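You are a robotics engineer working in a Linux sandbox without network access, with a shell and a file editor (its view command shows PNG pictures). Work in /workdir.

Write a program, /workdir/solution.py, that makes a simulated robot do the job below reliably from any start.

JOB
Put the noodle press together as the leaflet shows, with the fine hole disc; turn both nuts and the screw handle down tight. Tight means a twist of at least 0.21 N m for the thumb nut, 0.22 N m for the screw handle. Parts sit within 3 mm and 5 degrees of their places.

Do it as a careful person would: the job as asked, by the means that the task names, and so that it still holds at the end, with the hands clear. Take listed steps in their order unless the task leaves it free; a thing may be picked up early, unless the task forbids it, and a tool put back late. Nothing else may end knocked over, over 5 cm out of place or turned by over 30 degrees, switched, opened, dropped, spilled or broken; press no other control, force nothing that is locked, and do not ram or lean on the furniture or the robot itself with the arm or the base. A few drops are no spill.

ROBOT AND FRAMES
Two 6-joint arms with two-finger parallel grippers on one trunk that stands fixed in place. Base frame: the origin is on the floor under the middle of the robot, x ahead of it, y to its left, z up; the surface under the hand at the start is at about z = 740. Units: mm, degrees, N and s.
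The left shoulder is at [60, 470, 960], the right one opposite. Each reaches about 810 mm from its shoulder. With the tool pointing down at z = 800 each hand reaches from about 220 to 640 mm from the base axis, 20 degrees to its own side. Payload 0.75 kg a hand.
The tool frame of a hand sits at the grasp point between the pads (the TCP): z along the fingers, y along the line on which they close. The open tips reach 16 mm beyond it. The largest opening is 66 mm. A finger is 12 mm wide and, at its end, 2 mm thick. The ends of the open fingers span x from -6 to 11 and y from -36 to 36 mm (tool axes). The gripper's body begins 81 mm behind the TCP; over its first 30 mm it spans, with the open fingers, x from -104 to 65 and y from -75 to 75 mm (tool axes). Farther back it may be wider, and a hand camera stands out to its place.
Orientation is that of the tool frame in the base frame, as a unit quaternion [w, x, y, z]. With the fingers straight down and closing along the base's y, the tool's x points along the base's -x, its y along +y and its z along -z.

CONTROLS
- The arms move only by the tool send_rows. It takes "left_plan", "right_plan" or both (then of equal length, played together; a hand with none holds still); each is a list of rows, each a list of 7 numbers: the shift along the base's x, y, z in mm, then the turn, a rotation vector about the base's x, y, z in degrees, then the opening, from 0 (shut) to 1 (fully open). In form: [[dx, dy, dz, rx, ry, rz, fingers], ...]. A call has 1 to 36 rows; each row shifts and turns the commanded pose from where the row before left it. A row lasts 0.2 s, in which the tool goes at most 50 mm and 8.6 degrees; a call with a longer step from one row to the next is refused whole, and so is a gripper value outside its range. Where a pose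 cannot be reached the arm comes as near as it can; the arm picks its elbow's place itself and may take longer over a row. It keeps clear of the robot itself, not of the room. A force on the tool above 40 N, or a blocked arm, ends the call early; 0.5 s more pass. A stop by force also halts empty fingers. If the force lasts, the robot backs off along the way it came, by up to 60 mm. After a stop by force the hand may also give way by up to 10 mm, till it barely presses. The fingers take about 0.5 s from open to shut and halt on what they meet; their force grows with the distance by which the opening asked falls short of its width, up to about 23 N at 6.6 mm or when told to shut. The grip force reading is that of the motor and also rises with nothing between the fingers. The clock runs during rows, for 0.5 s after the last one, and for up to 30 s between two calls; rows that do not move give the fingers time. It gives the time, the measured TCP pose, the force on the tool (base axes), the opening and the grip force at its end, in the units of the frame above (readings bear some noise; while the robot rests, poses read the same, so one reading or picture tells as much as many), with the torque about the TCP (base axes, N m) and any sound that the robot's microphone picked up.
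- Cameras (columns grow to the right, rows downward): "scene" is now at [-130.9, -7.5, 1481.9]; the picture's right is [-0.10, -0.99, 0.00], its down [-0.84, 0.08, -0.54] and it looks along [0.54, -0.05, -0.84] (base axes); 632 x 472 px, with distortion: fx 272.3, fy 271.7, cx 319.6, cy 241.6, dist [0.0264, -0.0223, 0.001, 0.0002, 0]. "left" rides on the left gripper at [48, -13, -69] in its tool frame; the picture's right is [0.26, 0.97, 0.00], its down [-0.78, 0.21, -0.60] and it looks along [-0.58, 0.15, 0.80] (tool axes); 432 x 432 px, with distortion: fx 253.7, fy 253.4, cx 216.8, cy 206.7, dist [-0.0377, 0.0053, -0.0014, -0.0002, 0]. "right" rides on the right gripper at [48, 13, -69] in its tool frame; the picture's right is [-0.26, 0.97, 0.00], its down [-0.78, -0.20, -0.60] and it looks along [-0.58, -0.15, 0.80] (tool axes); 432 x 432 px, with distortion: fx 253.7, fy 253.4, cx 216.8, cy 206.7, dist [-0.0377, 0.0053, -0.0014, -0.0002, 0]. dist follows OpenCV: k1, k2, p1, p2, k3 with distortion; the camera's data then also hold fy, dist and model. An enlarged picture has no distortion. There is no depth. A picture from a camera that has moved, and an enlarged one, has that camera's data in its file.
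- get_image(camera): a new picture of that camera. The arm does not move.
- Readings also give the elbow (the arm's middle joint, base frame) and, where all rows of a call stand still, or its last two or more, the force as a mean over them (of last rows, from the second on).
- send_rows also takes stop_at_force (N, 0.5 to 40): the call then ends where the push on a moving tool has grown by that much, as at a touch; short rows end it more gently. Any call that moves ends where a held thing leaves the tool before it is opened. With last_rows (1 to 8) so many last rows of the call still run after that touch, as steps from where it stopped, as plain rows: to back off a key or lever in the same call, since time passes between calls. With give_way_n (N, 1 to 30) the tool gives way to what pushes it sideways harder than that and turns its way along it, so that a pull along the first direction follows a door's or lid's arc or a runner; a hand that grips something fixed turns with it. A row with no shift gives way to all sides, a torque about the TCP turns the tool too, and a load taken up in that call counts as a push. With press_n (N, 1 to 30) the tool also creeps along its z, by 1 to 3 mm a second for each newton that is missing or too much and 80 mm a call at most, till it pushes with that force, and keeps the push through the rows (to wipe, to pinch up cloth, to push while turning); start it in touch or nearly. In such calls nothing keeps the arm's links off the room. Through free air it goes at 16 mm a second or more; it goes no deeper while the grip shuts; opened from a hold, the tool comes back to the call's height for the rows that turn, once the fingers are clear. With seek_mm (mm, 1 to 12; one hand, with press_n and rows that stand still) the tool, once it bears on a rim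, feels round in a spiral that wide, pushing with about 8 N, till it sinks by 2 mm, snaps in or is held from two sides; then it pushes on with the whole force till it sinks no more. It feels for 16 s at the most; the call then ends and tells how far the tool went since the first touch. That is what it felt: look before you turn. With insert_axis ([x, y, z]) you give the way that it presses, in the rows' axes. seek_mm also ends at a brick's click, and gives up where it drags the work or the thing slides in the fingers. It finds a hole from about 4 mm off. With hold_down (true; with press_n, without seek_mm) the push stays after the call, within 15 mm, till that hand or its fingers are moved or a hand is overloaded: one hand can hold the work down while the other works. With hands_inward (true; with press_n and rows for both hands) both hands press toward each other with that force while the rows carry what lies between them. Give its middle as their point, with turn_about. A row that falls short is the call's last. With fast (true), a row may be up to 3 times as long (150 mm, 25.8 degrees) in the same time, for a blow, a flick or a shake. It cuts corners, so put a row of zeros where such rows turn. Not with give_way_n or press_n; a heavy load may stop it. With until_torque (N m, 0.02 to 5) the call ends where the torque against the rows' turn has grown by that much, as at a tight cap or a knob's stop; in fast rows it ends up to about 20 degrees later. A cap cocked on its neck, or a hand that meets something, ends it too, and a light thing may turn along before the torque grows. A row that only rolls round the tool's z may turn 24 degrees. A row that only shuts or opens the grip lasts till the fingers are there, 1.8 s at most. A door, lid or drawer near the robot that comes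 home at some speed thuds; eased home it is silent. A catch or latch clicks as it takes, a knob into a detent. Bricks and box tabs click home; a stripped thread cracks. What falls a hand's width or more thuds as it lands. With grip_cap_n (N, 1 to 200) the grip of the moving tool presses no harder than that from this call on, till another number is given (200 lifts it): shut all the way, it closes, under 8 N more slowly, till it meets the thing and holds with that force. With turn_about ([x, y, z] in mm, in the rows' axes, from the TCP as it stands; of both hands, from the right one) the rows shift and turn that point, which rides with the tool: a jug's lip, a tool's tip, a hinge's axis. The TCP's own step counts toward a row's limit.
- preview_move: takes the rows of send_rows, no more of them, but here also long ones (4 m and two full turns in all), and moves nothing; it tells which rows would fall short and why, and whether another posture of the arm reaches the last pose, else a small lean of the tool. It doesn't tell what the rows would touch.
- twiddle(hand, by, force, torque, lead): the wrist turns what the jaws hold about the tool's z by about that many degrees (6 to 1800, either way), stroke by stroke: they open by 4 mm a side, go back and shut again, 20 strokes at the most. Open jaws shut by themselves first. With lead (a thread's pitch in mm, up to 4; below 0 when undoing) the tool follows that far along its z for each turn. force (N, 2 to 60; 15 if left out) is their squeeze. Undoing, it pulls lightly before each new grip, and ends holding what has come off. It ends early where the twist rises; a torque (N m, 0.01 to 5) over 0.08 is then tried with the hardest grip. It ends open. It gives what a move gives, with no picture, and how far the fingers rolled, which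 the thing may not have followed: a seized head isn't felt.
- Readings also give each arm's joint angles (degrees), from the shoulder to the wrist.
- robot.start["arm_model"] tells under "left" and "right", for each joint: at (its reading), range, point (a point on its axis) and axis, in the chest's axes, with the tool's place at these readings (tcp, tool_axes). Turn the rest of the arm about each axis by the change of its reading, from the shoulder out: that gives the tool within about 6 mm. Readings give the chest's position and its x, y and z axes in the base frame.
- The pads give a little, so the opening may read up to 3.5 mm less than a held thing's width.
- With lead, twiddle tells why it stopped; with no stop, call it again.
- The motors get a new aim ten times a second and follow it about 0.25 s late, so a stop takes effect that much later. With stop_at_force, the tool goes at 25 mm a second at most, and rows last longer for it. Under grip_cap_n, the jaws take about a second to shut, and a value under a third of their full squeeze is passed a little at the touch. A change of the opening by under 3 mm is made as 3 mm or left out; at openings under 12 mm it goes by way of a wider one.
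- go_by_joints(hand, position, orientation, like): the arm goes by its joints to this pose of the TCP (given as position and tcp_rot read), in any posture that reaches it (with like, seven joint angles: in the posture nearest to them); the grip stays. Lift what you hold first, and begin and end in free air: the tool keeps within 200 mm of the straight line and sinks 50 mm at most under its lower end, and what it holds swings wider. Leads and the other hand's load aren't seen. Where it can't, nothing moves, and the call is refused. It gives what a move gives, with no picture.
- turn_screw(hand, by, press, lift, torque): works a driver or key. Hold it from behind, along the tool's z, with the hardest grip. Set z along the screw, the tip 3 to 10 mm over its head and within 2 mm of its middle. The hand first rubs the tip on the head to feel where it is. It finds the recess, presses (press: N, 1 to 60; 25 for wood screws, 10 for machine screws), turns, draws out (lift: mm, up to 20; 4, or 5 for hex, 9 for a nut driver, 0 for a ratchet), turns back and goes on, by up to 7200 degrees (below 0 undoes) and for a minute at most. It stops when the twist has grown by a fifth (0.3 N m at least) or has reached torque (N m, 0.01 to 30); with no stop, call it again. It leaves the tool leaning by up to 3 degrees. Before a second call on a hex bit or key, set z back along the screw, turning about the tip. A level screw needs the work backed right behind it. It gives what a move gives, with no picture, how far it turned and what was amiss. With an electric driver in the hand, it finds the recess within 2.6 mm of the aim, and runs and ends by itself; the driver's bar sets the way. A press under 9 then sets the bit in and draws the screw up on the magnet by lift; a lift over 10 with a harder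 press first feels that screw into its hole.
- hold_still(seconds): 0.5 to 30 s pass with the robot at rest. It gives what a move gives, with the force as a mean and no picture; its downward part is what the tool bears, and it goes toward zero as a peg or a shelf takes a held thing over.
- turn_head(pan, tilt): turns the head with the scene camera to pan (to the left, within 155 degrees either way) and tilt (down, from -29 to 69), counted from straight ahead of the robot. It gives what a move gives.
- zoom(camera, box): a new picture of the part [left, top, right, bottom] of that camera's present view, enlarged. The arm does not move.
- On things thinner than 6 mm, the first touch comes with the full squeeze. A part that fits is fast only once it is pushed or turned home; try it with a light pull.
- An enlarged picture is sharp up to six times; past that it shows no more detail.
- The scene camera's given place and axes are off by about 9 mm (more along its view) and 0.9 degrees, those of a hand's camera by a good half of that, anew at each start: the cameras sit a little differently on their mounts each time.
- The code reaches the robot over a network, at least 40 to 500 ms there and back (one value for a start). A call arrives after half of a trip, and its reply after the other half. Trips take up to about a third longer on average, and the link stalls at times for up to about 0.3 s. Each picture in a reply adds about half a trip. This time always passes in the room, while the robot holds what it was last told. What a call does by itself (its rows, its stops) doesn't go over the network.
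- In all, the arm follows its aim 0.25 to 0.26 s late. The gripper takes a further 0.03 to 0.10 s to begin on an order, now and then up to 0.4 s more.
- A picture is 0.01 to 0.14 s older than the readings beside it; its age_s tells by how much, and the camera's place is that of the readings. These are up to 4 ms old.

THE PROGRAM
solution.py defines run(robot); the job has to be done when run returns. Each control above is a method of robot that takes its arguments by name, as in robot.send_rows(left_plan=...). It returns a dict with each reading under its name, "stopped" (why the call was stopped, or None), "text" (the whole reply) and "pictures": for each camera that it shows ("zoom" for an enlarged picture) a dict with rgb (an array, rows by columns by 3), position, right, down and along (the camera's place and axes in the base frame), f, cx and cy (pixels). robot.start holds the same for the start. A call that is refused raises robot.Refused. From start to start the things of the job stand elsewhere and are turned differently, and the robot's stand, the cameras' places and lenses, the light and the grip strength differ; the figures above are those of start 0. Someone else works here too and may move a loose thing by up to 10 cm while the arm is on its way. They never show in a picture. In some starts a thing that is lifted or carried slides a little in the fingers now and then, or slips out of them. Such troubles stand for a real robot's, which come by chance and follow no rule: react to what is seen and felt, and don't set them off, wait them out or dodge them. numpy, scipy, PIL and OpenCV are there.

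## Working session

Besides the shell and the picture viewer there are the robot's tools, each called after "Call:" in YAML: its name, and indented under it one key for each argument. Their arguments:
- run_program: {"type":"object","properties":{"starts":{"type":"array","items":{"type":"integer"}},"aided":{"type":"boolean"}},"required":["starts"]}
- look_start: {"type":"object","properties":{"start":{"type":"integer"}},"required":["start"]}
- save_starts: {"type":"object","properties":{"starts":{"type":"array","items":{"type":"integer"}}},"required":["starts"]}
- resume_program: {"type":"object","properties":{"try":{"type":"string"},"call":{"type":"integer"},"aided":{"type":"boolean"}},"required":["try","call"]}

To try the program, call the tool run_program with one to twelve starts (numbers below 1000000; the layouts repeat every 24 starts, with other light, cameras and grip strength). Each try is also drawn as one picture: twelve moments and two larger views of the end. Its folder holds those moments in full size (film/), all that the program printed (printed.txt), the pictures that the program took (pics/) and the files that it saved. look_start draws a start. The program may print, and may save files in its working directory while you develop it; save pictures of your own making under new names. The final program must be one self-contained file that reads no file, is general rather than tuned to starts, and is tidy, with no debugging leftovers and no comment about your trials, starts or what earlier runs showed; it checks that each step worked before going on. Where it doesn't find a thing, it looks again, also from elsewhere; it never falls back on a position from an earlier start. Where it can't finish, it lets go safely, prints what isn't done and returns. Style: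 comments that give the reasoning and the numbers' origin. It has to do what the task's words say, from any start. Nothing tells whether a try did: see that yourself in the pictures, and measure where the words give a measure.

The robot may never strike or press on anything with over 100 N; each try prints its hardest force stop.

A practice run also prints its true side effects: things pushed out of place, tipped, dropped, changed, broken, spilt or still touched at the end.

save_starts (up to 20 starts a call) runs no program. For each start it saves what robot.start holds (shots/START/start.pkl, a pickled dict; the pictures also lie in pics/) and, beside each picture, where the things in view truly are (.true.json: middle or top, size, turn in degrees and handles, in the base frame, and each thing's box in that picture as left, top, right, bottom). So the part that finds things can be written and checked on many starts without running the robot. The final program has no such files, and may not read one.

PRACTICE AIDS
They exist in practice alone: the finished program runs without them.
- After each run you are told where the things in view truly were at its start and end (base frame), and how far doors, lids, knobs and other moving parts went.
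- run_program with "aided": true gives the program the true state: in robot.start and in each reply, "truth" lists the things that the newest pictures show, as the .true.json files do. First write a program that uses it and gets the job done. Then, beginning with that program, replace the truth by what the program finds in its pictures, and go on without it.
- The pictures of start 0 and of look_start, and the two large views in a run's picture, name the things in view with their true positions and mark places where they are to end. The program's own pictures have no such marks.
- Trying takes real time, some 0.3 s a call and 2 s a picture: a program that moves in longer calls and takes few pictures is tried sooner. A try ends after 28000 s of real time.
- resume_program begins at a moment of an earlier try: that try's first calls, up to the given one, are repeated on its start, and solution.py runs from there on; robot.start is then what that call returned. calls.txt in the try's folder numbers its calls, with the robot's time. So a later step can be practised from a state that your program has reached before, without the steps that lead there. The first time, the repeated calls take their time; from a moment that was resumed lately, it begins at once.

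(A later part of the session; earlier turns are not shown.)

Call:
run_program:
  starts: [120,98,129,130,131,125,145,147,148,150]
  aided: true

```text
start 120: the program ran to its end; ended at 1631 s after 990 calls; force stops 0; side effects: none; picture: runs/045_start120/film.png
truly, at the start (base frame, mm): press frame middle [466.0, -44.0, 850.0], turned -123.0 degrees; catch dish middle [427.0, 390.0, 748.0], turned -143.0 degrees; fine hole disc middle [300.0, 240.0, 753.0], turned -90.0 degrees; press barrel middle [298.0, 62.0, 770.0], turned 52.0 degrees; press piston middle [324.0, -210.0, 777.0], turned 111.0 degrees; cross bar middle [456.0, -425.0, 751.0], turned -172.0 degrees; thumb nut middle [421.0, -228.0, 748.0], turned 3.0 degrees; thumb nut middle [317.0, -88.0, 748.0], turned -164.0 degrees; screw handle middle [289.0, -315.0, 752.0], turned 161.0 degrees; star disc middle [300.0, 140.0, 753.0], turned -90.0 degrees; noodle press leaflet middle [743.0, -51.0, 873.0], turned -91.0 degrees
truly, at the end (base frame, mm): press frame middle [328.0, -86.0, 850.0], turned -175.0 degrees; catch dish middle [328.0, -85.0, 762.0], turned 27.0 degrees; fine hole disc middle [328.0, -85.0, 816.0], turned -120.0 degrees; press barrel middle [329.0, -85.0, 848.0], turned -38.0 degrees; press piston middle [328.0, -85.0, 855.0], turned 134.0 degrees; cross bar middle [328.0, -86.0, 941.0], turned -175.0 degrees; thumb nut middle [403.0, -79.0, 952.0], turned 35.0 degrees; thumb nut middle [253.0, -92.0, 952.0], turned 175.0 degrees; screw handle middle [328.0, -86.0, 945.0], turned 133.0 degrees
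lay first nut; haul right 190; pull; pull; pull; lay piston; lay dish; dish@0.9; [dish]; !305 a thing slipped out of the fingers; !327 the disc is not where it was; sweep; !357 the disc is not where it was; [disc]; [barrel]; [piston]; [bar]; 0.41; [first nut]; 0.36; [second nut]; 0.33; [screw]; dish@0.8; [dish]
[990 t=1631] END cpu 294 rss 301 pending []

start 98: the program ran to its end; ended at 1821 s after 955 calls; force stops 0; side effects: none; picture: runs/045_start98/film.png
truly, at the start (base frame, mm): press frame middle [492.0, 72.0, 850.0], turned -56.0 degrees; catch dish middle [597.0, 384.0, 748.0], turned 99.0 degrees; fine hole disc middle [403.0, 335.0, 753.0], turned -95.0 degrees; press barrel middle [661.0, 207.0, 770.0], turned -179.0 degrees; press piston middle [445.0, -98.0, 777.0], turned 94.0 degrees; cross bar middle [619.0, -207.0, 751.0], turned -112.0 degrees; thumb nut middle [521.0, -314.0, 748.0], turned -154.0 degrees; thumb nut middle [649.0, 52.0, 748.0], turned -13.0 degrees; screw handle middle [335.0, -87.0, 752.0], turned 21.0 degrees; star disc middle [400.0, 240.0, 753.0], turned -90.0 degrees
truly, at the end (base frame, mm): press frame middle [370.0, -134.0, 850.0], turned -135.0 degrees; catch dish middle [371.0, -135.0, 762.0], turned -12.0 degrees; fine hole disc middle [371.0, -136.0, 816.0], turned 81.0 degrees; press barrel middle [371.0, -135.0, 848.0], turned 159.0 degrees; press piston middle [370.0, -136.0, 855.0], turned 127.0 degrees; cross bar middle [372.0, -134.0, 941.0], turned -135.0 degrees; thumb nut middle [317.0, -187.0, 952.0], turned 155.0 degrees; thumb nut middle [424.0, -82.0, 952.0], turned -106.0 degrees; screw handle middle [372.0, -134.0, 945.0], turned -29.0 degrees; star disc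 middle [400.0, 240.0, 753.0], turned -90.0 degrees
lay piston; lay screw; haul right 320; pull; pull; pull; dish@1.0; [dish]; [disc]; [barrel]; [piston]; [bar]; lay first nut; 0.18; 0.23; 0.33; [first nut]; 0.39; [second nut]; 0.37; [screw]; dish@0.9; [dish]
[955 t=1821] END cpu 334 rss 294 pending []

start 129: the program ran to its end; ended at 1537 s after 942 calls; force stops 0; side effects: none; picture: runs/045_start129/film.png
truly, at the start (base frame, mm): press frame middle [514.0, 57.0, 850.0], turned -57.0 degrees; catch dish middle [483.0, 297.0, 748.0], turned 82.0 degrees; fine hole disc middle [350.0, 290.0, 753.0], turned -90.0 degrees; press barrel middle [607.0, 240.0, 770.0], turned -119.0 degrees; press piston middle [319.0, -102.0, 777.0], turned -174.0 degrees; cross bar middle [534.0, -236.0, 751.0], turned -99.0 degrees; thumb nut middle [421.0, -231.0, 748.0], turned 79.0 degrees; thumb nut middle [623.0, -307.0, 748.0], turned 156.0 degrees; screw handle middle [426.0, -121.0, 752.0], turned -174.0 degrees; star disc middle [350.0, 190.0, 753.0], turned -90.0 degrees
truly, at the end (base frame, mm): press frame middle [472.0, 232.0, 850.0], turned -81.0 degrees; catch dish middle [473.0, 231.0, 762.0], turned -140.0 degrees; fine hole disc middle [472.0, 232.0, 816.0], turned -105.0 degrees; press barrel middle [472.0, 232.0, 848.0], turned -143.0 degrees; press piston middle [473.0, 231.0, 855.0], turned -156.0 degrees; cross bar middle [472.0, 232.0, 941.0], turned -81.0 degrees; thumb nut middle [484.0, 158.0, 952.0], turned 151.0 degrees; thumb nut middle [460.0, 306.0, 952.0], turned -152.0 degrees; screw handle middle [472.0, 232.0, 945.0], turned 49.0 degrees
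!61 the dish is not where it was; haul left 200; pull; pull; dish@1.1; [dish]; [disc]; [barrel]; [piston]; lay bar; [bar]; lay first nut; 0.35; [first nut]; lay second nut; 0.35; [second nut]; 0.40; [screw]; dish@1.2; [dish]
[942 t=1537] END cpu 403 rss 305 pending []

start 130: the program ran to its end; ended at 1671 s after 831 calls; force stops 0; side effects: none; picture: runs/045_start130/film.png
truly, at the start (base frame, mm): press frame middle [474.0, -8.0, 850.0], turned -134.0 degrees; catch dish middle [573.0, 335.0, 748.0], turned -170.0 degrees; fine hole disc middle [346.0, 284.0, 753.0], turned -94.0 degrees; press barrel middle [489.0, 206.0, 770.0], turned 64.0 degrees; press piston middle [325.0, -208.0, 777.0], turned -7.0 degrees; cross bar middle [623.0, -364.0, 751.0], turned -3.0 degrees; thumb nut middle [318.0, -324.0, 748.0], turned -169.0 degrees; thumb nut middle [415.0, -238.0, 748.0], turned 94.0 degrees; screw handle middle [397.0, -301.0, 752.0], turned -151.0 degrees; star disc middle [350.0, 190.0, 753.0], turned -90.0 degrees
truly, at the end (base frame, mm): press frame middle [348.0, -130.0, 850.0], turned -145.0 degrees; catch dish middle [348.0, -131.0, 762.0], turned -175.0 degrees; fine hole disc middle [349.0, -130.0, 816.0], turned 124.0 degrees; press barrel middle [348.0, -131.0, 848.0], turned -34.0 degrees; press piston middle [348.0, -131.0, 855.0], turned 2.0 degrees; cross bar middle [348.0, -131.0, 941.0], turned 35.0 degrees; thumb nut middle [410.0, -87.0, 952.0], turned -44.0 degrees; thumb nut middle [287.0, -173.0, 952.0], turned 73.0 degrees; screw handle middle [348.0, -131.0, 945.0], turned -53.0 degrees
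lay piston; haul right 170; pull; pull; haul right 60; pull; dish@0.9; [dish]; [disc]; [barrel]; [piston]; [bar]; 0.36; [first nut]; 0.33; [second nut]; 0.34; [screw]; dish@1.3; [dish]
[831 t=1670] END cpu 223 rss 269 pending []

start 131: the program ran to its end; ended at 1502 s after 907 calls; force stops 0; side effects: none; picture: runs/045_start131/film.png
truly, at the start (base frame, mm): press frame middle [465.0, 244.0, 850.0], turned -151.0 degrees; catch dish middle [545.0, 419.0, 748.0], turned 81.0 degrees; fine hole disc middle [300.0, 440.0, 753.0], turned -90.0 degrees; press barrel middle [377.0, 68.0, 770.0], turned 92.0 degrees; press piston middle [346.0, -277.0, 777.0], turned -156.0 degrees; cross bar middle [474.0, -224.0, 751.0], turned 124.0 degrees; thumb nut middle [503.0, -14.0, 748.0], turned 78.0 degrees; thumb nut middle [470.0, 89.0, 748.0], turned -151.0 degrees; screw handle middle [398.0, -42.0, 752.0], turned -59.0 degrees; star disc middle [300.0, 340.0, 753.0], turned -90.0 degrees; noodle press leaflet middle [740.0, 183.0, 873.0], turned -85.0 degrees
truly, at the end (base frame, mm): press frame middle [463.0, 249.0, 850.0], turned -149.0 degrees; catch dish middle [463.0, 248.0, 762.0], turned 43.0 degrees; fine hole disc middle [463.0, 249.0, 816.0], turned -97.0 degrees; press barrel middle [462.0, 248.0, 848.0], turned -164.0 degrees; cross bar middle [462.0, 248.0, 941.0], turned -149.0 degrees; thumb nut middle [399.0, 210.0, 952.0], turned 78.0 degrees; thumb nut middle [527.0, 287.0, 952.0], turned -176.0 degrees; screw handle middle [462.0, 248.0, 945.0], turned 64.0 degrees; star disc middle [300.0, 340.0, 753.0], turned -90.0 degrees
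!61 the dish is not where it was; dish@1.1; [dish]; [disc]; [barrel]; lay piston; [piston]; lay bar; [bar]; lay first nut; 0.34; [first nut]; 0.35; [second nut]; lay screw; 0.31; [screw]; dish@1.0; [dish]
[907 t=1502] END cpu 152 rss 304 pending []

start 125: the program ran to its end; ended at 1469 s after 988 calls; force stops 0; side effects: none; picture: runs/045_start125/film.png
truly, at the start (base frame, mm): press frame middle [504.0, 248.0, 850.0], turned 4.0 degrees; catch dish middle [501.0, 454.0, 748.0], turned -2.0 degrees; fine hole disc middle [352.0, 489.0, 753.0], turned -84.0 degrees; press barrel middle [357.0, 291.0, 770.0], turned -90.0 degrees; press piston middle [466.0, 119.0, 777.0], turned 162.0 degrees; cross bar middle [567.0, -83.0, 751.0], turned -53.0 degrees; thumb nut middle [309.0, 210.0, 748.0], turned 83.0 degrees; thumb nut middle [357.0, -85.0, 748.0], turned 50.0 degrees; screw handle middle [339.0, -240.0, 752.0], turned -30.0 degrees; star disc middle [350.0, 390.0, 753.0], turned -90.0 degrees
truly, at the end (base frame, mm): press frame middle [476.0, 253.0, 850.0], turned 0.0 degrees; catch dish middle [475.0, 253.0, 762.0], turned -23.0 degrees; fine hole disc middle [476.0, 253.0, 816.0], turned -138.0 degrees; press barrel middle [477.0, 253.0, 848.0], turned 97.0 degrees; press piston middle [476.0, 253.0, 855.0], turned -172.0 degrees; cross bar middle [476.0, 253.0, 941.0], turned 0.0 degrees; thumb nut middle [401.0, 253.0, 952.0], turned 136.0 degrees; thumb nut middle [551.0, 253.0, 952.0], turned 165.0 degrees; screw handle middle [476.0, 253.0, 945.0], turned 71.0 degrees; star disc middle [350.0, 390.0, 753.0], turned -90.0 degrees
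lay barrel; haul left 40; pull; dish@0.7; [dish]; [disc]; [barrel]; !265 a thing slipped out of the fingers; [piston]; lay bar; [bar]; !420 the first nut is not where it was; lay first nut; 0.10; 0.13; 0.00; 0.37; [first nut]; lay second nut; 0.34; [second nut]; lay screw; 0.34; [screw]; dish@0.6; [dish]
[988 t=1469] END cpu 206 rss 304 pending []

start 145: the program ran to its end; ended at 1541 s after 902 calls; force stops 0; side effects: none; picture: runs/045_start145/film.png
truly, at the start (base frame, mm): press frame middle [390.0, 58.0, 850.0], turned 7.0 degrees; catch dish middle [620.0, 393.0, 748.0], turned -11.0 degrees; fine hole disc middle [354.0, 294.0, 753.0], turned -82.0 degrees; press barrel middle [558.0, 169.0, 770.0], turned -99.0 degrees; press piston middle [359.0, -69.0, 777.0], turned 86.0 degrees; cross bar middle [398.0, -306.0, 751.0], turned 117.0 degrees; thumb nut middle [553.0, -223.0, 748.0], turned -153.0 degrees; thumb nut middle [489.0, -177.0, 748.0], turned 157.0 degrees; screw handle middle [536.0, -85.0, 752.0], turned -69.0 degrees; star disc middle [350.0, 190.0, 753.0], turned -90.0 degrees; noodle press leaflet middle [723.0, -108.0, 873.0], turned -88.0 degrees
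truly, at the end (base frame, mm): press frame middle [475.0, 202.0, 850.0], turned 55.0 degrees; catch dish middle [476.0, 202.0, 762.0], turned 53.0 degrees; fine hole disc middle [475.0, 201.0, 816.0], turned -43.0 degrees; press barrel middle [474.0, 202.0, 848.0], turned -168.0 degrees; press piston middle [473.0, 202.0, 855.0], turned 130.0 degrees; cross bar middle [475.0, 202.0, 941.0], turned 55.0 degrees; thumb nut middle [519.0, 263.0, 952.0], turned -119.0 degrees; thumb nut middle [432.0, 141.0, 952.0], turned -168.0 degrees; screw handle middle [475.0, 202.0, 945.0], turned -113.0 degrees
lay barrel; haul left 210; pull; !110 the left hand cannot reach that far; dish@0.7; [dish]; [disc]; [barrel]; [piston]; lay bar; [bar]; lay first nut; 0.32; [first nut]; lay second nut; 0.33; [second nut]; lay screw; 0.33; [screw]; dish@0.3; [dish]
[902 t=1541] END cpu 360 rss 268 pending []

start 147: the program ran to its end; ended at 1236 s after 679 calls; force stops 0; side effects: none; picture: runs/045_start147/film.png
truly, at the start (base frame, mm): press frame middle [455.0, 49.0, 850.0], turned 86.0 degrees; catch dish middle [471.0, 416.0, 748.0], turned 177.0 degrees; fine hole disc middle [349.0, 285.0, 753.0], turned -104.0 degrees; press barrel middle [457.0, 273.0, 770.0], turned -92.0 degrees; press piston middle [628.0, -211.0, 777.0], turned -84.0 degrees; cross bar middle [446.0, -194.0, 751.0], turned -78.0 degrees; thumb nut middle [323.0, -136.0, 748.0], turned 81.0 degrees; thumb nut middle [327.0, -39.0, 748.0], turned -52.0 degrees; screw handle middle [339.0, -240.0, 752.0], turned 17.0 degrees; star disc middle [350.0, 190.0, 753.0], turned -90.0 degrees; noodle press leaflet middle [672.0, 79.0, 873.0], turned -82.0 degrees
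truly, at the end (base frame, mm): press frame middle [450.0, 227.0, 850.0], turned 90.0 degrees; catch dish middle [451.0, 227.0, 762.0], turned 30.0 degrees; fine hole disc middle [449.0, 227.0, 816.0], turned -136.0 degrees; press barrel middle [450.0, 227.0, 848.0], turned -128.0 degrees; press piston middle [309.0, -4.0, 757.0], turned -33.0 degrees; cross bar middle [446.0, -194.0, 751.0], turned -78.0 degrees; thumb nut middle [323.0, -136.0, 748.0], turned 81.0 degrees; thumb nut middle [327.0, -39.0, 748.0], turned -52.0 degrees; screw handle middle [339.0, -240.0, 752.0], turned 17.0 degrees
lay barrel; haul left 190; pull; pull; !151 the dish is not where it was; !187 the dish has slid in the fingers; lay dish; dish@5.2; dish@1.3; [dish]; [disc]; [barrel]; lay piston; !440 a thing slipped out of the fingers; sweep; !464 neither hand gets the piston to its place; sweep; !486 neither hand gets the piston to its place; sweep; !508 neither hand gets the piston to its place; sweep; !530 neither hand gets the piston to its place; sweep; !552 neither hand gets the piston to its place; sweep; !573 neither hand gets the piston to its place; sweep; !594 neither hand gets the piston to its place; sweep; !615 neither hand gets the piston to its place; sweep; !636 neither hand gets the piston to its place; sweep; !657 neither hand gets the piston to its place; sweep; !678 neither hand gets the piston to its place; !678 neither hand gets the piston to its place
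[679 t=1236] END cpu 648 rss 301 pending ['piston', 'bar', 'first nut', 'second nut', 'screw']

start 148: the program ran to its end; ended at 1342 s after 541 calls; force stops 0; side effects: none; picture: runs/045_start148/film.png
truly, at the start (base frame, mm): press frame middle [477.0, -5.0, 850.0], turned -112.0 degrees; catch dish middle [453.0, 224.0, 748.0], turned -71.0 degrees; fine hole disc middle [294.0, 147.0, 753.0], turned -89.0 degrees; press barrel middle [353.0, -212.0, 770.0], turned -157.0 degrees; press piston middle [308.0, -38.0, 777.0], turned 84.0 degrees; cross bar middle [457.0, -530.0, 751.0], turned -163.0 degrees; thumb nut middle [431.0, -238.0, 748.0], turned 84.0 degrees; thumb nut middle [488.0, -189.0, 748.0], turned 164.0 degrees; screw handle middle [373.0, -331.0, 752.0], turned -75.0 degrees; star disc middle [300.0, 40.0, 753.0], turned -90.0 degrees
truly, at the end (base frame, mm): press frame middle [477.0, -5.0, 850.0], turned -112.0 degrees; catch dish middle [477.0, -7.0, 762.0], turned -155.0 degrees; fine hole disc middle [477.0, -5.0, 816.0], turned 126.0 degrees; press barrel middle [478.0, -5.0, 848.0], turned 111.0 degrees; press piston middle [298.0, 20.0, 764.0], turned 22.0 degrees; cross bar middle [457.0, -530.0, 751.0], turned -163.0 degrees; thumb nut middle [431.0, -238.0, 748.0], turned 84.0 degrees; thumb nut middle [488.0, -189.0, 748.0], turned 164.0 degrees; screw handle middle [373.0, -331.0, 752.0], turned -75.0 degrees
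lay piston; !70 a thing slipped out of the fingers; !94 the dish is not where it was; dish@1.0; [dish]; [disc]; [barrel]; sweep; !273 neither hand gets the piston to its place; sweep; !300 neither hand gets the piston to its place; sweep; !327 neither hand gets the piston to its place; sweep; !348 neither hand gets the piston to its place; sweep; !369 neither hand gets the piston to its place; sweep; !390 neither hand gets the piston to its place; sweep; !417 neither hand gets the piston to its place; sweep; !445 neither hand gets the piston to its place; sweep; !468 neither hand gets the piston to its place; sweep; !491 neither hand gets the piston to its place; sweep; !513 neither hand gets the piston to its place; sweep; !540 neither hand gets the piston to its place; !540 neither hand gets the piston to its place
[541 t=1342] END cpu 1121 rss 295 pending ['piston', 'bar', 'first nut', 'second nut', 'screw']

start 150: the program ran to its end; ended at 1505 s after 840 calls; force stops 0; side effects: none; picture: runs/045_start150/film.png
truly, at the start (base frame, mm): press frame middle [498.0, -227.0, 850.0], turned 177.0 degrees; catch dish middle [488.0, 131.0, 748.0], turned -154.0 degrees; fine hole disc middle [353.0, 89.0, 753.0], turned -94.0 degrees; press barrel middle [339.0, 157.0, 770.0], turned -1.0 degrees; press piston middle [439.0, -90.0, 777.0], turned 174.0 degrees; cross bar middle [483.0, -483.0, 751.0], turned -129.0 degrees; thumb nut middle [356.0, -186.0, 748.0], turned 46.0 degrees; thumb nut middle [643.0, -285.0, 748.0], turned 173.0 degrees; screw handle middle [328.0, -431.0, 752.0], turned -120.0 degrees; star disc middle [350.0, -10.0, 753.0], turned -90.0 degrees
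truly, at the end (base frame, mm): press frame middle [460.0, -271.0, 850.0], turned -155.0 degrees; catch dish middle [461.0, -271.0, 762.0], turned -100.0 degrees; fine hole disc middle [461.0, -271.0, 816.0], turned -58.0 degrees; press barrel middle [460.0, -271.0, 848.0], turned 55.0 degrees; press piston middle [460.0, -271.0, 855.0], turned 152.0 degrees; cross bar middle [461.0, -271.0, 941.0], turned -155.0 degrees; thumb nut middle [392.0, -303.0, 952.0], turned -84.0 degrees; thumb nut middle [528.0, -239.0, 952.0], turned 16.0 degrees; screw handle middle [461.0, -271.0, 945.0], turned -65.0 degrees
haul right 90; pull; dish@1.6; dish@0.4; [dish]; [disc]; [barrel]; [piston]; [bar]; 0.38; [first nut]; lay second nut; 0.34; [second nut]; 0.31; [screw]; dish@0.5; [dish]
[840 t=1505] END cpu 136 rss 285 pending []
```

```bash
cd /workdir; for s in 147 148; do echo ==== $s; awk '/slipped/{f=1} f' runs/045_start$s/log.txt | grep -v -E "scene sees (frame|bar|screw|barrel|block|disc|first|second|dish)" | grep -E "piston|TROUBLE|rehearsed None" | cut -c1-190 | head -34; done; grep -n -B12 "slipped" runs/045_start148/log.txt | head -40 | cut -c1-190;  grep -n -B14 "slipped" runs/045_start147/log.txt | head -40 | cut -c1-190
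```

```text
==== 147
[440 t=767] TROUBLE a thing slipped out of the fingers
    [457] scene sees piston  ok sc 0.77 n 167 sur 0.1 d [-0.2 -0.1  0.5  0.  -0.  -0.3] err [-2.2  3.5  1. ] tilt 102.0/103
== checkpoint 457 piston t=772 cpu=487
  rehearsed None 5 0.0
[457 t=772]   FORGET piston [324.7  24.6 764.6]
[457 t=772]   SWEEP piston
    [460] right sees piston  ok sc 0.70 n 80 sur 0.0 d [-0.3  0.4 -0.3  0.  -0.   0.7] err [-3.5  1.8  1.1] tilt 102.0/103
    [464] left sees piston  ok sc 0.73 n 65 sur 1.4 d [ 2.9  1.6 -0.8  0.1 -0.1  0.1] err [-1.6  2.8  1. ] tilt 102.0/103
[464 t=827] TROUBLE neither hand gets the piston to its place
Trying again, as neither hand gets the piston to its place.
    [480] scene sees piston  ok sc 0.76 n 167 sur 0.3 d [-0.9  0.6  0.4  0.  -0.  -0. ] err [-2.   3.3  1. ] tilt 102.0/103
== checkpoint 480 piston t=835 cpu=504
  rehearsed None 5 0.0
[480 t=835]   FORGET piston [325.   24.3 764.6]
[480 t=835]   SWEEP piston
    [482] right sees piston  ok sc 0.72 n 80 sur 0.0 d [-0.4  0.5 -0.2  0.   0.   1. ] err [-3.   2.1  1.1] tilt 102.0/103
    [486] left sees piston  ok sc 0.82 n 77 sur 1.0 d [ 2.2  0.9 -0.4  0.  -0.1  0.7] err [-1.5  2.5  1. ] tilt 102.0/103
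[486 t=872] TROUBLE neither hand gets the piston to its place
Trying again, as neither hand gets the piston to its place.
    [503] scene sees piston  ok sc 0.75 n 167 sur 0.3 d [-0.9  0.7  0.4  0.  -0.  -0.1] err [-2.   3.1  1. ] tilt 102.0/103
== checkpoint 503 piston t=884 cpu=517
  rehearsed None 5 0.0
[503 t=884]   FORGET piston [324.9  24.2 764.6]
[503 t=884]   SWEEP piston
    [505] right sees piston  ok sc 0.72 n 80 sur 0.0 d [-0.5  0.5 -0.2  0.   0.   1.3] err [-2.2  1.9  1.1] tilt 102.0/103
    [508] left sees piston  ok sc 0.77 n 67 sur 0.7 d [ 0.7  2.1 -0.7  0.1 -0.   0.1] err [-1.7  3.1  1. ] tilt 102.0/103
[508 t=916] TROUBLE neither hand gets the piston to its place
Trying again, as neither hand gets the piston to its place.
    [524] scene sees piston  ok sc 0.74 n 167 sur 0.2 d [-0.7  0.2  0.4  0.  -0.   0.3] err [-1.9  3.2  1. ] tilt 102.0/103
== checkpoint 524 piston t=922 cpu=530
  rehearsed None 5 0.0
[524 t=922]   FORGET piston [325.1  24.2 764.6]
[524 t=922]   SWEEP piston
    [526] right sees piston  ok sc 0.70 n 79 sur 0.0 d [-0.3  0.3 -0.1  0.   0.   1.1] err [-2.6  2.1  1.1] tilt 102.0/103
==== 148
[70 t=130] TROUBLE a thing slipped out of the fingers
    [87] scene sees piston  ok sc 0.68 n 124 sur 0.0 d [-0.1 -0.1  0.3  0.   0.   0. ] err [ 6.8 -2.6 -5.9] tilt 102.0/86
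  rehearsed None 5 19.2
[94 t=174] TROUBLE the dish is not where it was
    [110] scene sees piston  ok sc 0.71 n 124 sur 0.0 d [-0.1  0.1  0.3  0.   0.  -0. ] err [ 7.2 -2.1 -5.9] tilt 102.0/86
  rehearsed None 5 18.9
    [164] scene sees piston  ok sc 0.68 n 124 sur 0.0 d [-0.2  0.   0.2  0.   0.   0. ] err [ 7.3 -2.1 -5.9] tilt 102.0/86
  rehearsed None 5 10.8
    [211] scene sees piston  ok sc 0.64 n 125 sur 0.0 d [-0.2  0.1  0.3  0.   0.   0. ] err [ 7.2 -1.8 -5.9] tilt 102.0/86
  rehearsed None 5 6.0
    [260] scene sees piston  ok sc 0.70 n 121 sur 0.0 d [-0.1 -0.2  0.2  0.   0.  -0. ] err [ 6.8 -2.1 -5.9] tilt 102.0/86
== checkpoint 260 piston t=480 cpu=370
  rehearsed None 5 0.0
  rehearsed None 5 0.0
[260 t=480]   FORGET piston [305.7 -12.9 764.6]
[260 t=480]   SWEEP piston
    [263] left sees piston  ok sc 0.66 n 43 sur 0.0 d [-0.   0.7  0.  -0.  -0.  -0.3] err [  49.3 -337.9   -5.9] tilt 102.0/86
    [267] right sees piston  NO sc 0.36 n 69 sur 2.3 d [-4.5 -4.6 -0.6 -0.   0.1 -0.4] err [  49.3 -337.9   -5.9] tilt 102.0/86
[267 t=534]   FORGET piston [ 316.5 -317.6  764.6]
    [270] left sees piston  ok sc 0.60 n 47 sur 0.0 d [-0.3 -0.4  0.  -0.  -0.  -0.7] err [ 5.7 -7.2 -5.9] tilt 102.0/86
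    [273] right sees piston  ok sc 0.59 n 52 sur 0.8 d [ 0.1  1.2  0.5  0.1 -0.  -1.9] err [ 6.1 -6.4 -5.9] tilt 102.0/86
[273 t=559] TROUBLE neither hand gets the piston to its place
Trying again, as neither hand gets the piston to its place.
    [289] scene sees piston  ok sc 0.68 n 127 sur 1.6 d [-3.3  4.1  1.9  0.   0.  -5. ] err [ 6.9 -2.5 -5.9] tilt 102.0/86
== checkpoint 289 piston t=566 cpu=448
  rehearsed None 5 0.0
  rehearsed None 5 0.0
[289 t=566]   FORGET piston [305.9 -13.3 764.6]
[289 t=566]   SWEEP piston
    [291] left sees piston  ok sc 0.53 n 43 sur 0.0 d [-0.2 -0.6 -0.   0.   0.   0.1] err [  50.  -336.7   -5.9] tilt 102.0/86
    [294] right sees piston  NO sc 0.33 n 68 sur 5.1 d [ -3.5 -10.4  -0.3  -0.1   0.1  -2.4] err [  50.  -336.7   -5.9] tilt 102.0/86
[294 t=617]   FORGET piston [ 317.2 -316.5  764.6]
    [297] left sees piston  ok sc 0.61 n 48 sur 0.0 d [-0.2 -0.6 -0.  -0.  -0.  -0.7] err [ 5.6 -6.  -5.9] tilt 102.0/86
    [300] right sees piston  ok sc 0.48 n 70 sur 0.8 d [-2.2 -0.7 -0.6 -0.   0.1  0.4] err [ 4.3 -6.4 -5.9] tilt 102.0/86
65-  rehearsed ('right', 21) 0 37.5
66-[56 t=75] PICK piston right from [311.  -34.8 740. ] tilt 0 w 17.8 back False
67-    [59] right sees piston  ok sc 0.61 n 389 sur 0.6 d [ 0.7 -0.5  0.1  0.1 -0.2  2.4] err [ 3.1  2.7 -5.5] tilt 0.0/0
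68-    [61] right sees piston  ok sc 0.68 n 389 sur 0.8 d [ 0.3 -0.5  0.7  0.1 -0.1 -2.3] err [ 3.4  2.4 -5.5] tilt 0.1/0
69-    settle right in 2: [ 0.4 -0.4 -1.1 -0.   0.1  0. ]
70-    [64] right sees piston  ok sc 0.68 n 391 sur 0.2 d [ 0.1  0.  -0.   0.  -0.1 -0.1] err [ 3.4  2.3 -5.5] tilt 0.1/0
71-[67 t=126]   grasped right 17.2 23.5
72-    [69] right sees piston  ok sc 0.61 n 361 sur 0.2 d [ 0.8  0.  -0.3  0.1 -0.2  0. ] err [ 3.7  3.  -6.5] tilt 0.1/0
73-[69 t=127]   picked 17.2 23.1 in hand [ 0.2 -0.4  0.5  0.3  0.1  0. ]
74-[69 t=127] LAY piston [ 454.9 -420.   740. ]
75-  !! stop at call 70 send_rows stopped in row 6 (right hand): the held thing left the tool; the commanded pose is now the measured one
76-[70 t=130]   FORGET piston [358.7 -84.8 823.5]
77:[70 t=130] TROUBLE a thing slipped out of the fingers
78:Trying again, as a thing slipped out of the fingers.
--
1100-  rehearsed ('right', 21) 5 inf
1101-[529 t=1265]   FORGET piston [308.5 -14.2 764.6]
1102-[529 t=1265]   SWEEP piston
1103-    [531] left sees piston  ok sc 0.52 n 59 sur 0.0 d [-0.4 -0.1 -0.1  0.   0.  -0.7] err [ 9.5 -5.2 -5.9] tilt 102.0/86
1104-    [534] right sees piston  NO sc 0.37 n 71 sur 0.2 d [-1.5  0.3 -0.1  0.   0.  -0.7] err [ 9.5 -5.2 -5.9] tilt 102.0/86
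1105-[534 t=1315]   FORGET piston [311.9 -15.7 764.6]
1106-    [537] left sees piston  ok sc 0.56 n 55 sur 0.0 d [-0.6 -0.4 -0.   0.  -0.  -1.3] err [ 8.  -4.1 -5.9] tilt 102.0/86
1107-    [540] right sees piston  ok sc 0.49 n 75 sur 0.3 d [ 0.2 -1.3  0.1 -0.  -0.  -1.1] err [ 8.7 -5.  -5.9] tilt 102.0/86
1108-[540 t=1337] TROUBLE neither hand gets the piston to its place
1109-[540 t=1337] TROUBLE neither hand gets the piston to its place
1110-Giving up, as neither hand gets the piston to its place.
1111-Not done: piston, bar, first nut, second nut, screw
1112:lay piston; !70 a thing slipped out of the fingers; !94 the dish is not where it was; dish@1.0; [dish]; [disc]; [barrel]; sweep; !273 neither hand gets the piston to its place; sweep; !
360-    [426] scene sees first nut ok sc 0.94 n 57 sur 0.0 d [ 0.1 -0.1 -0.1  0.   0.   0.2] err [-4.6 -0.7  1.9] tilt 0.0/0
361-    [426] scene sees second nut ok sc 0.91 n 58 sur 0.0 d [ 0.1 -0.  -0.1  0.   0.  -0.1] err [-4.7 -0.7  1.9] tilt 0.0/0
362-== checkpoint 426 piston t=736 cpu=471
363-[426 t=736] PICK piston left from [321.7  36.7 740. ] tilt 0 w 17.8 back False
364-    [429] left sees piston  ok sc 0.71 n 390 sur 1.5 d [ 0.9  0.4 -0.4  0.1 -0.4 -0. ] err [-4.4 -1.2 -5.5] tilt 0.2/0
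365-    [431] left sees piston  ok sc 0.77 n 391 sur 0.5 d [ 0.1  0.  -0.3 -0.1 -0.1  0.1] err [-4.4 -1.1 -5.5] tilt 0.2/0
366-    settle left in 2: [ 0.3  0.  -0.1 -0.   0.  -0. ]
367-    [434] left sees piston  ok sc 0.79 n 392 sur 0.3 d [ 0.   0.2 -0.  -0.1 -0.1  0. ] err [-4.4 -0.9 -5.5] tilt 0.3/0
368-[437 t=762]   grasped left 16.7 32.1
369-    [439] left sees piston  ok sc 0.74 n 356 sur 0.1 d [ 0.   0.1 -0.3  0.3 -0.2  0. ] err [-3.7 -0.3 -6.6] tilt 0.7/0
370-[439 t=764]   picked 16.7 31.9 in hand [-0.5  0.5  1.4 -0.4 -0.   0. ]
371-[439 t=764] BRING piston
372-  !! stop at call 440 send_rows stopped in row 6 (left hand): the held thing left the tool; the commanded pose is now the measured one
373-[440 t=767]   FORGET piston [355.1  61.5 837.9]
374:[440 t=767] TROUBLE a thing slipped out of the fingers
375:Trying again, as a thing slipped out of the fingers.
--
595-  rehearsed None 5 0.0
596-  rehearsed ('left', 2) 5 inf
597-  rehearsed ('left', 6) 5 inf
598-  rehearsed ('left', 10) 5 inf
599-  rehearsed ('left', 14) 5 inf
600-  rehearsed ('right', 40) 5 inf
601-[673 t=1194]   FORGET piston [325.1  24.3 764.6]
602-[673 t=1194]   SWEEP piston
603-    [675] right sees piston  ok sc 0.68 n 79 sur 0.0 d [-0.3  0.6 -0.3  0.  -0.   1.3] err [-2.1  3.   1.1] tilt 102.0/103
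604-    [678] left sees piston  ok sc 0.84 n 77 sur 0.3 d [ 0.5  1.1 -0.5  0.1 -0.  -0.3] err [-1.8  3.7  1. ] tilt 102.0/103
605-[678 t=1229] TROUBLE neither hand gets the piston to its place
606-[678 t=1229] TROUBLE neither hand gets the piston to its place
607-Giving up, as neither hand gets the piston to its place.
608-Not done: piston, bar, first nut, second nut, screw
609:lay barrel; haul left 190; pull; pull; !151 the dish is not where it was; !187 the dish has slid in the fingers; lay dish; dish@5.2; dish@1.3; [dish]; [disc]; [barrel]; lay piston; !440 
```

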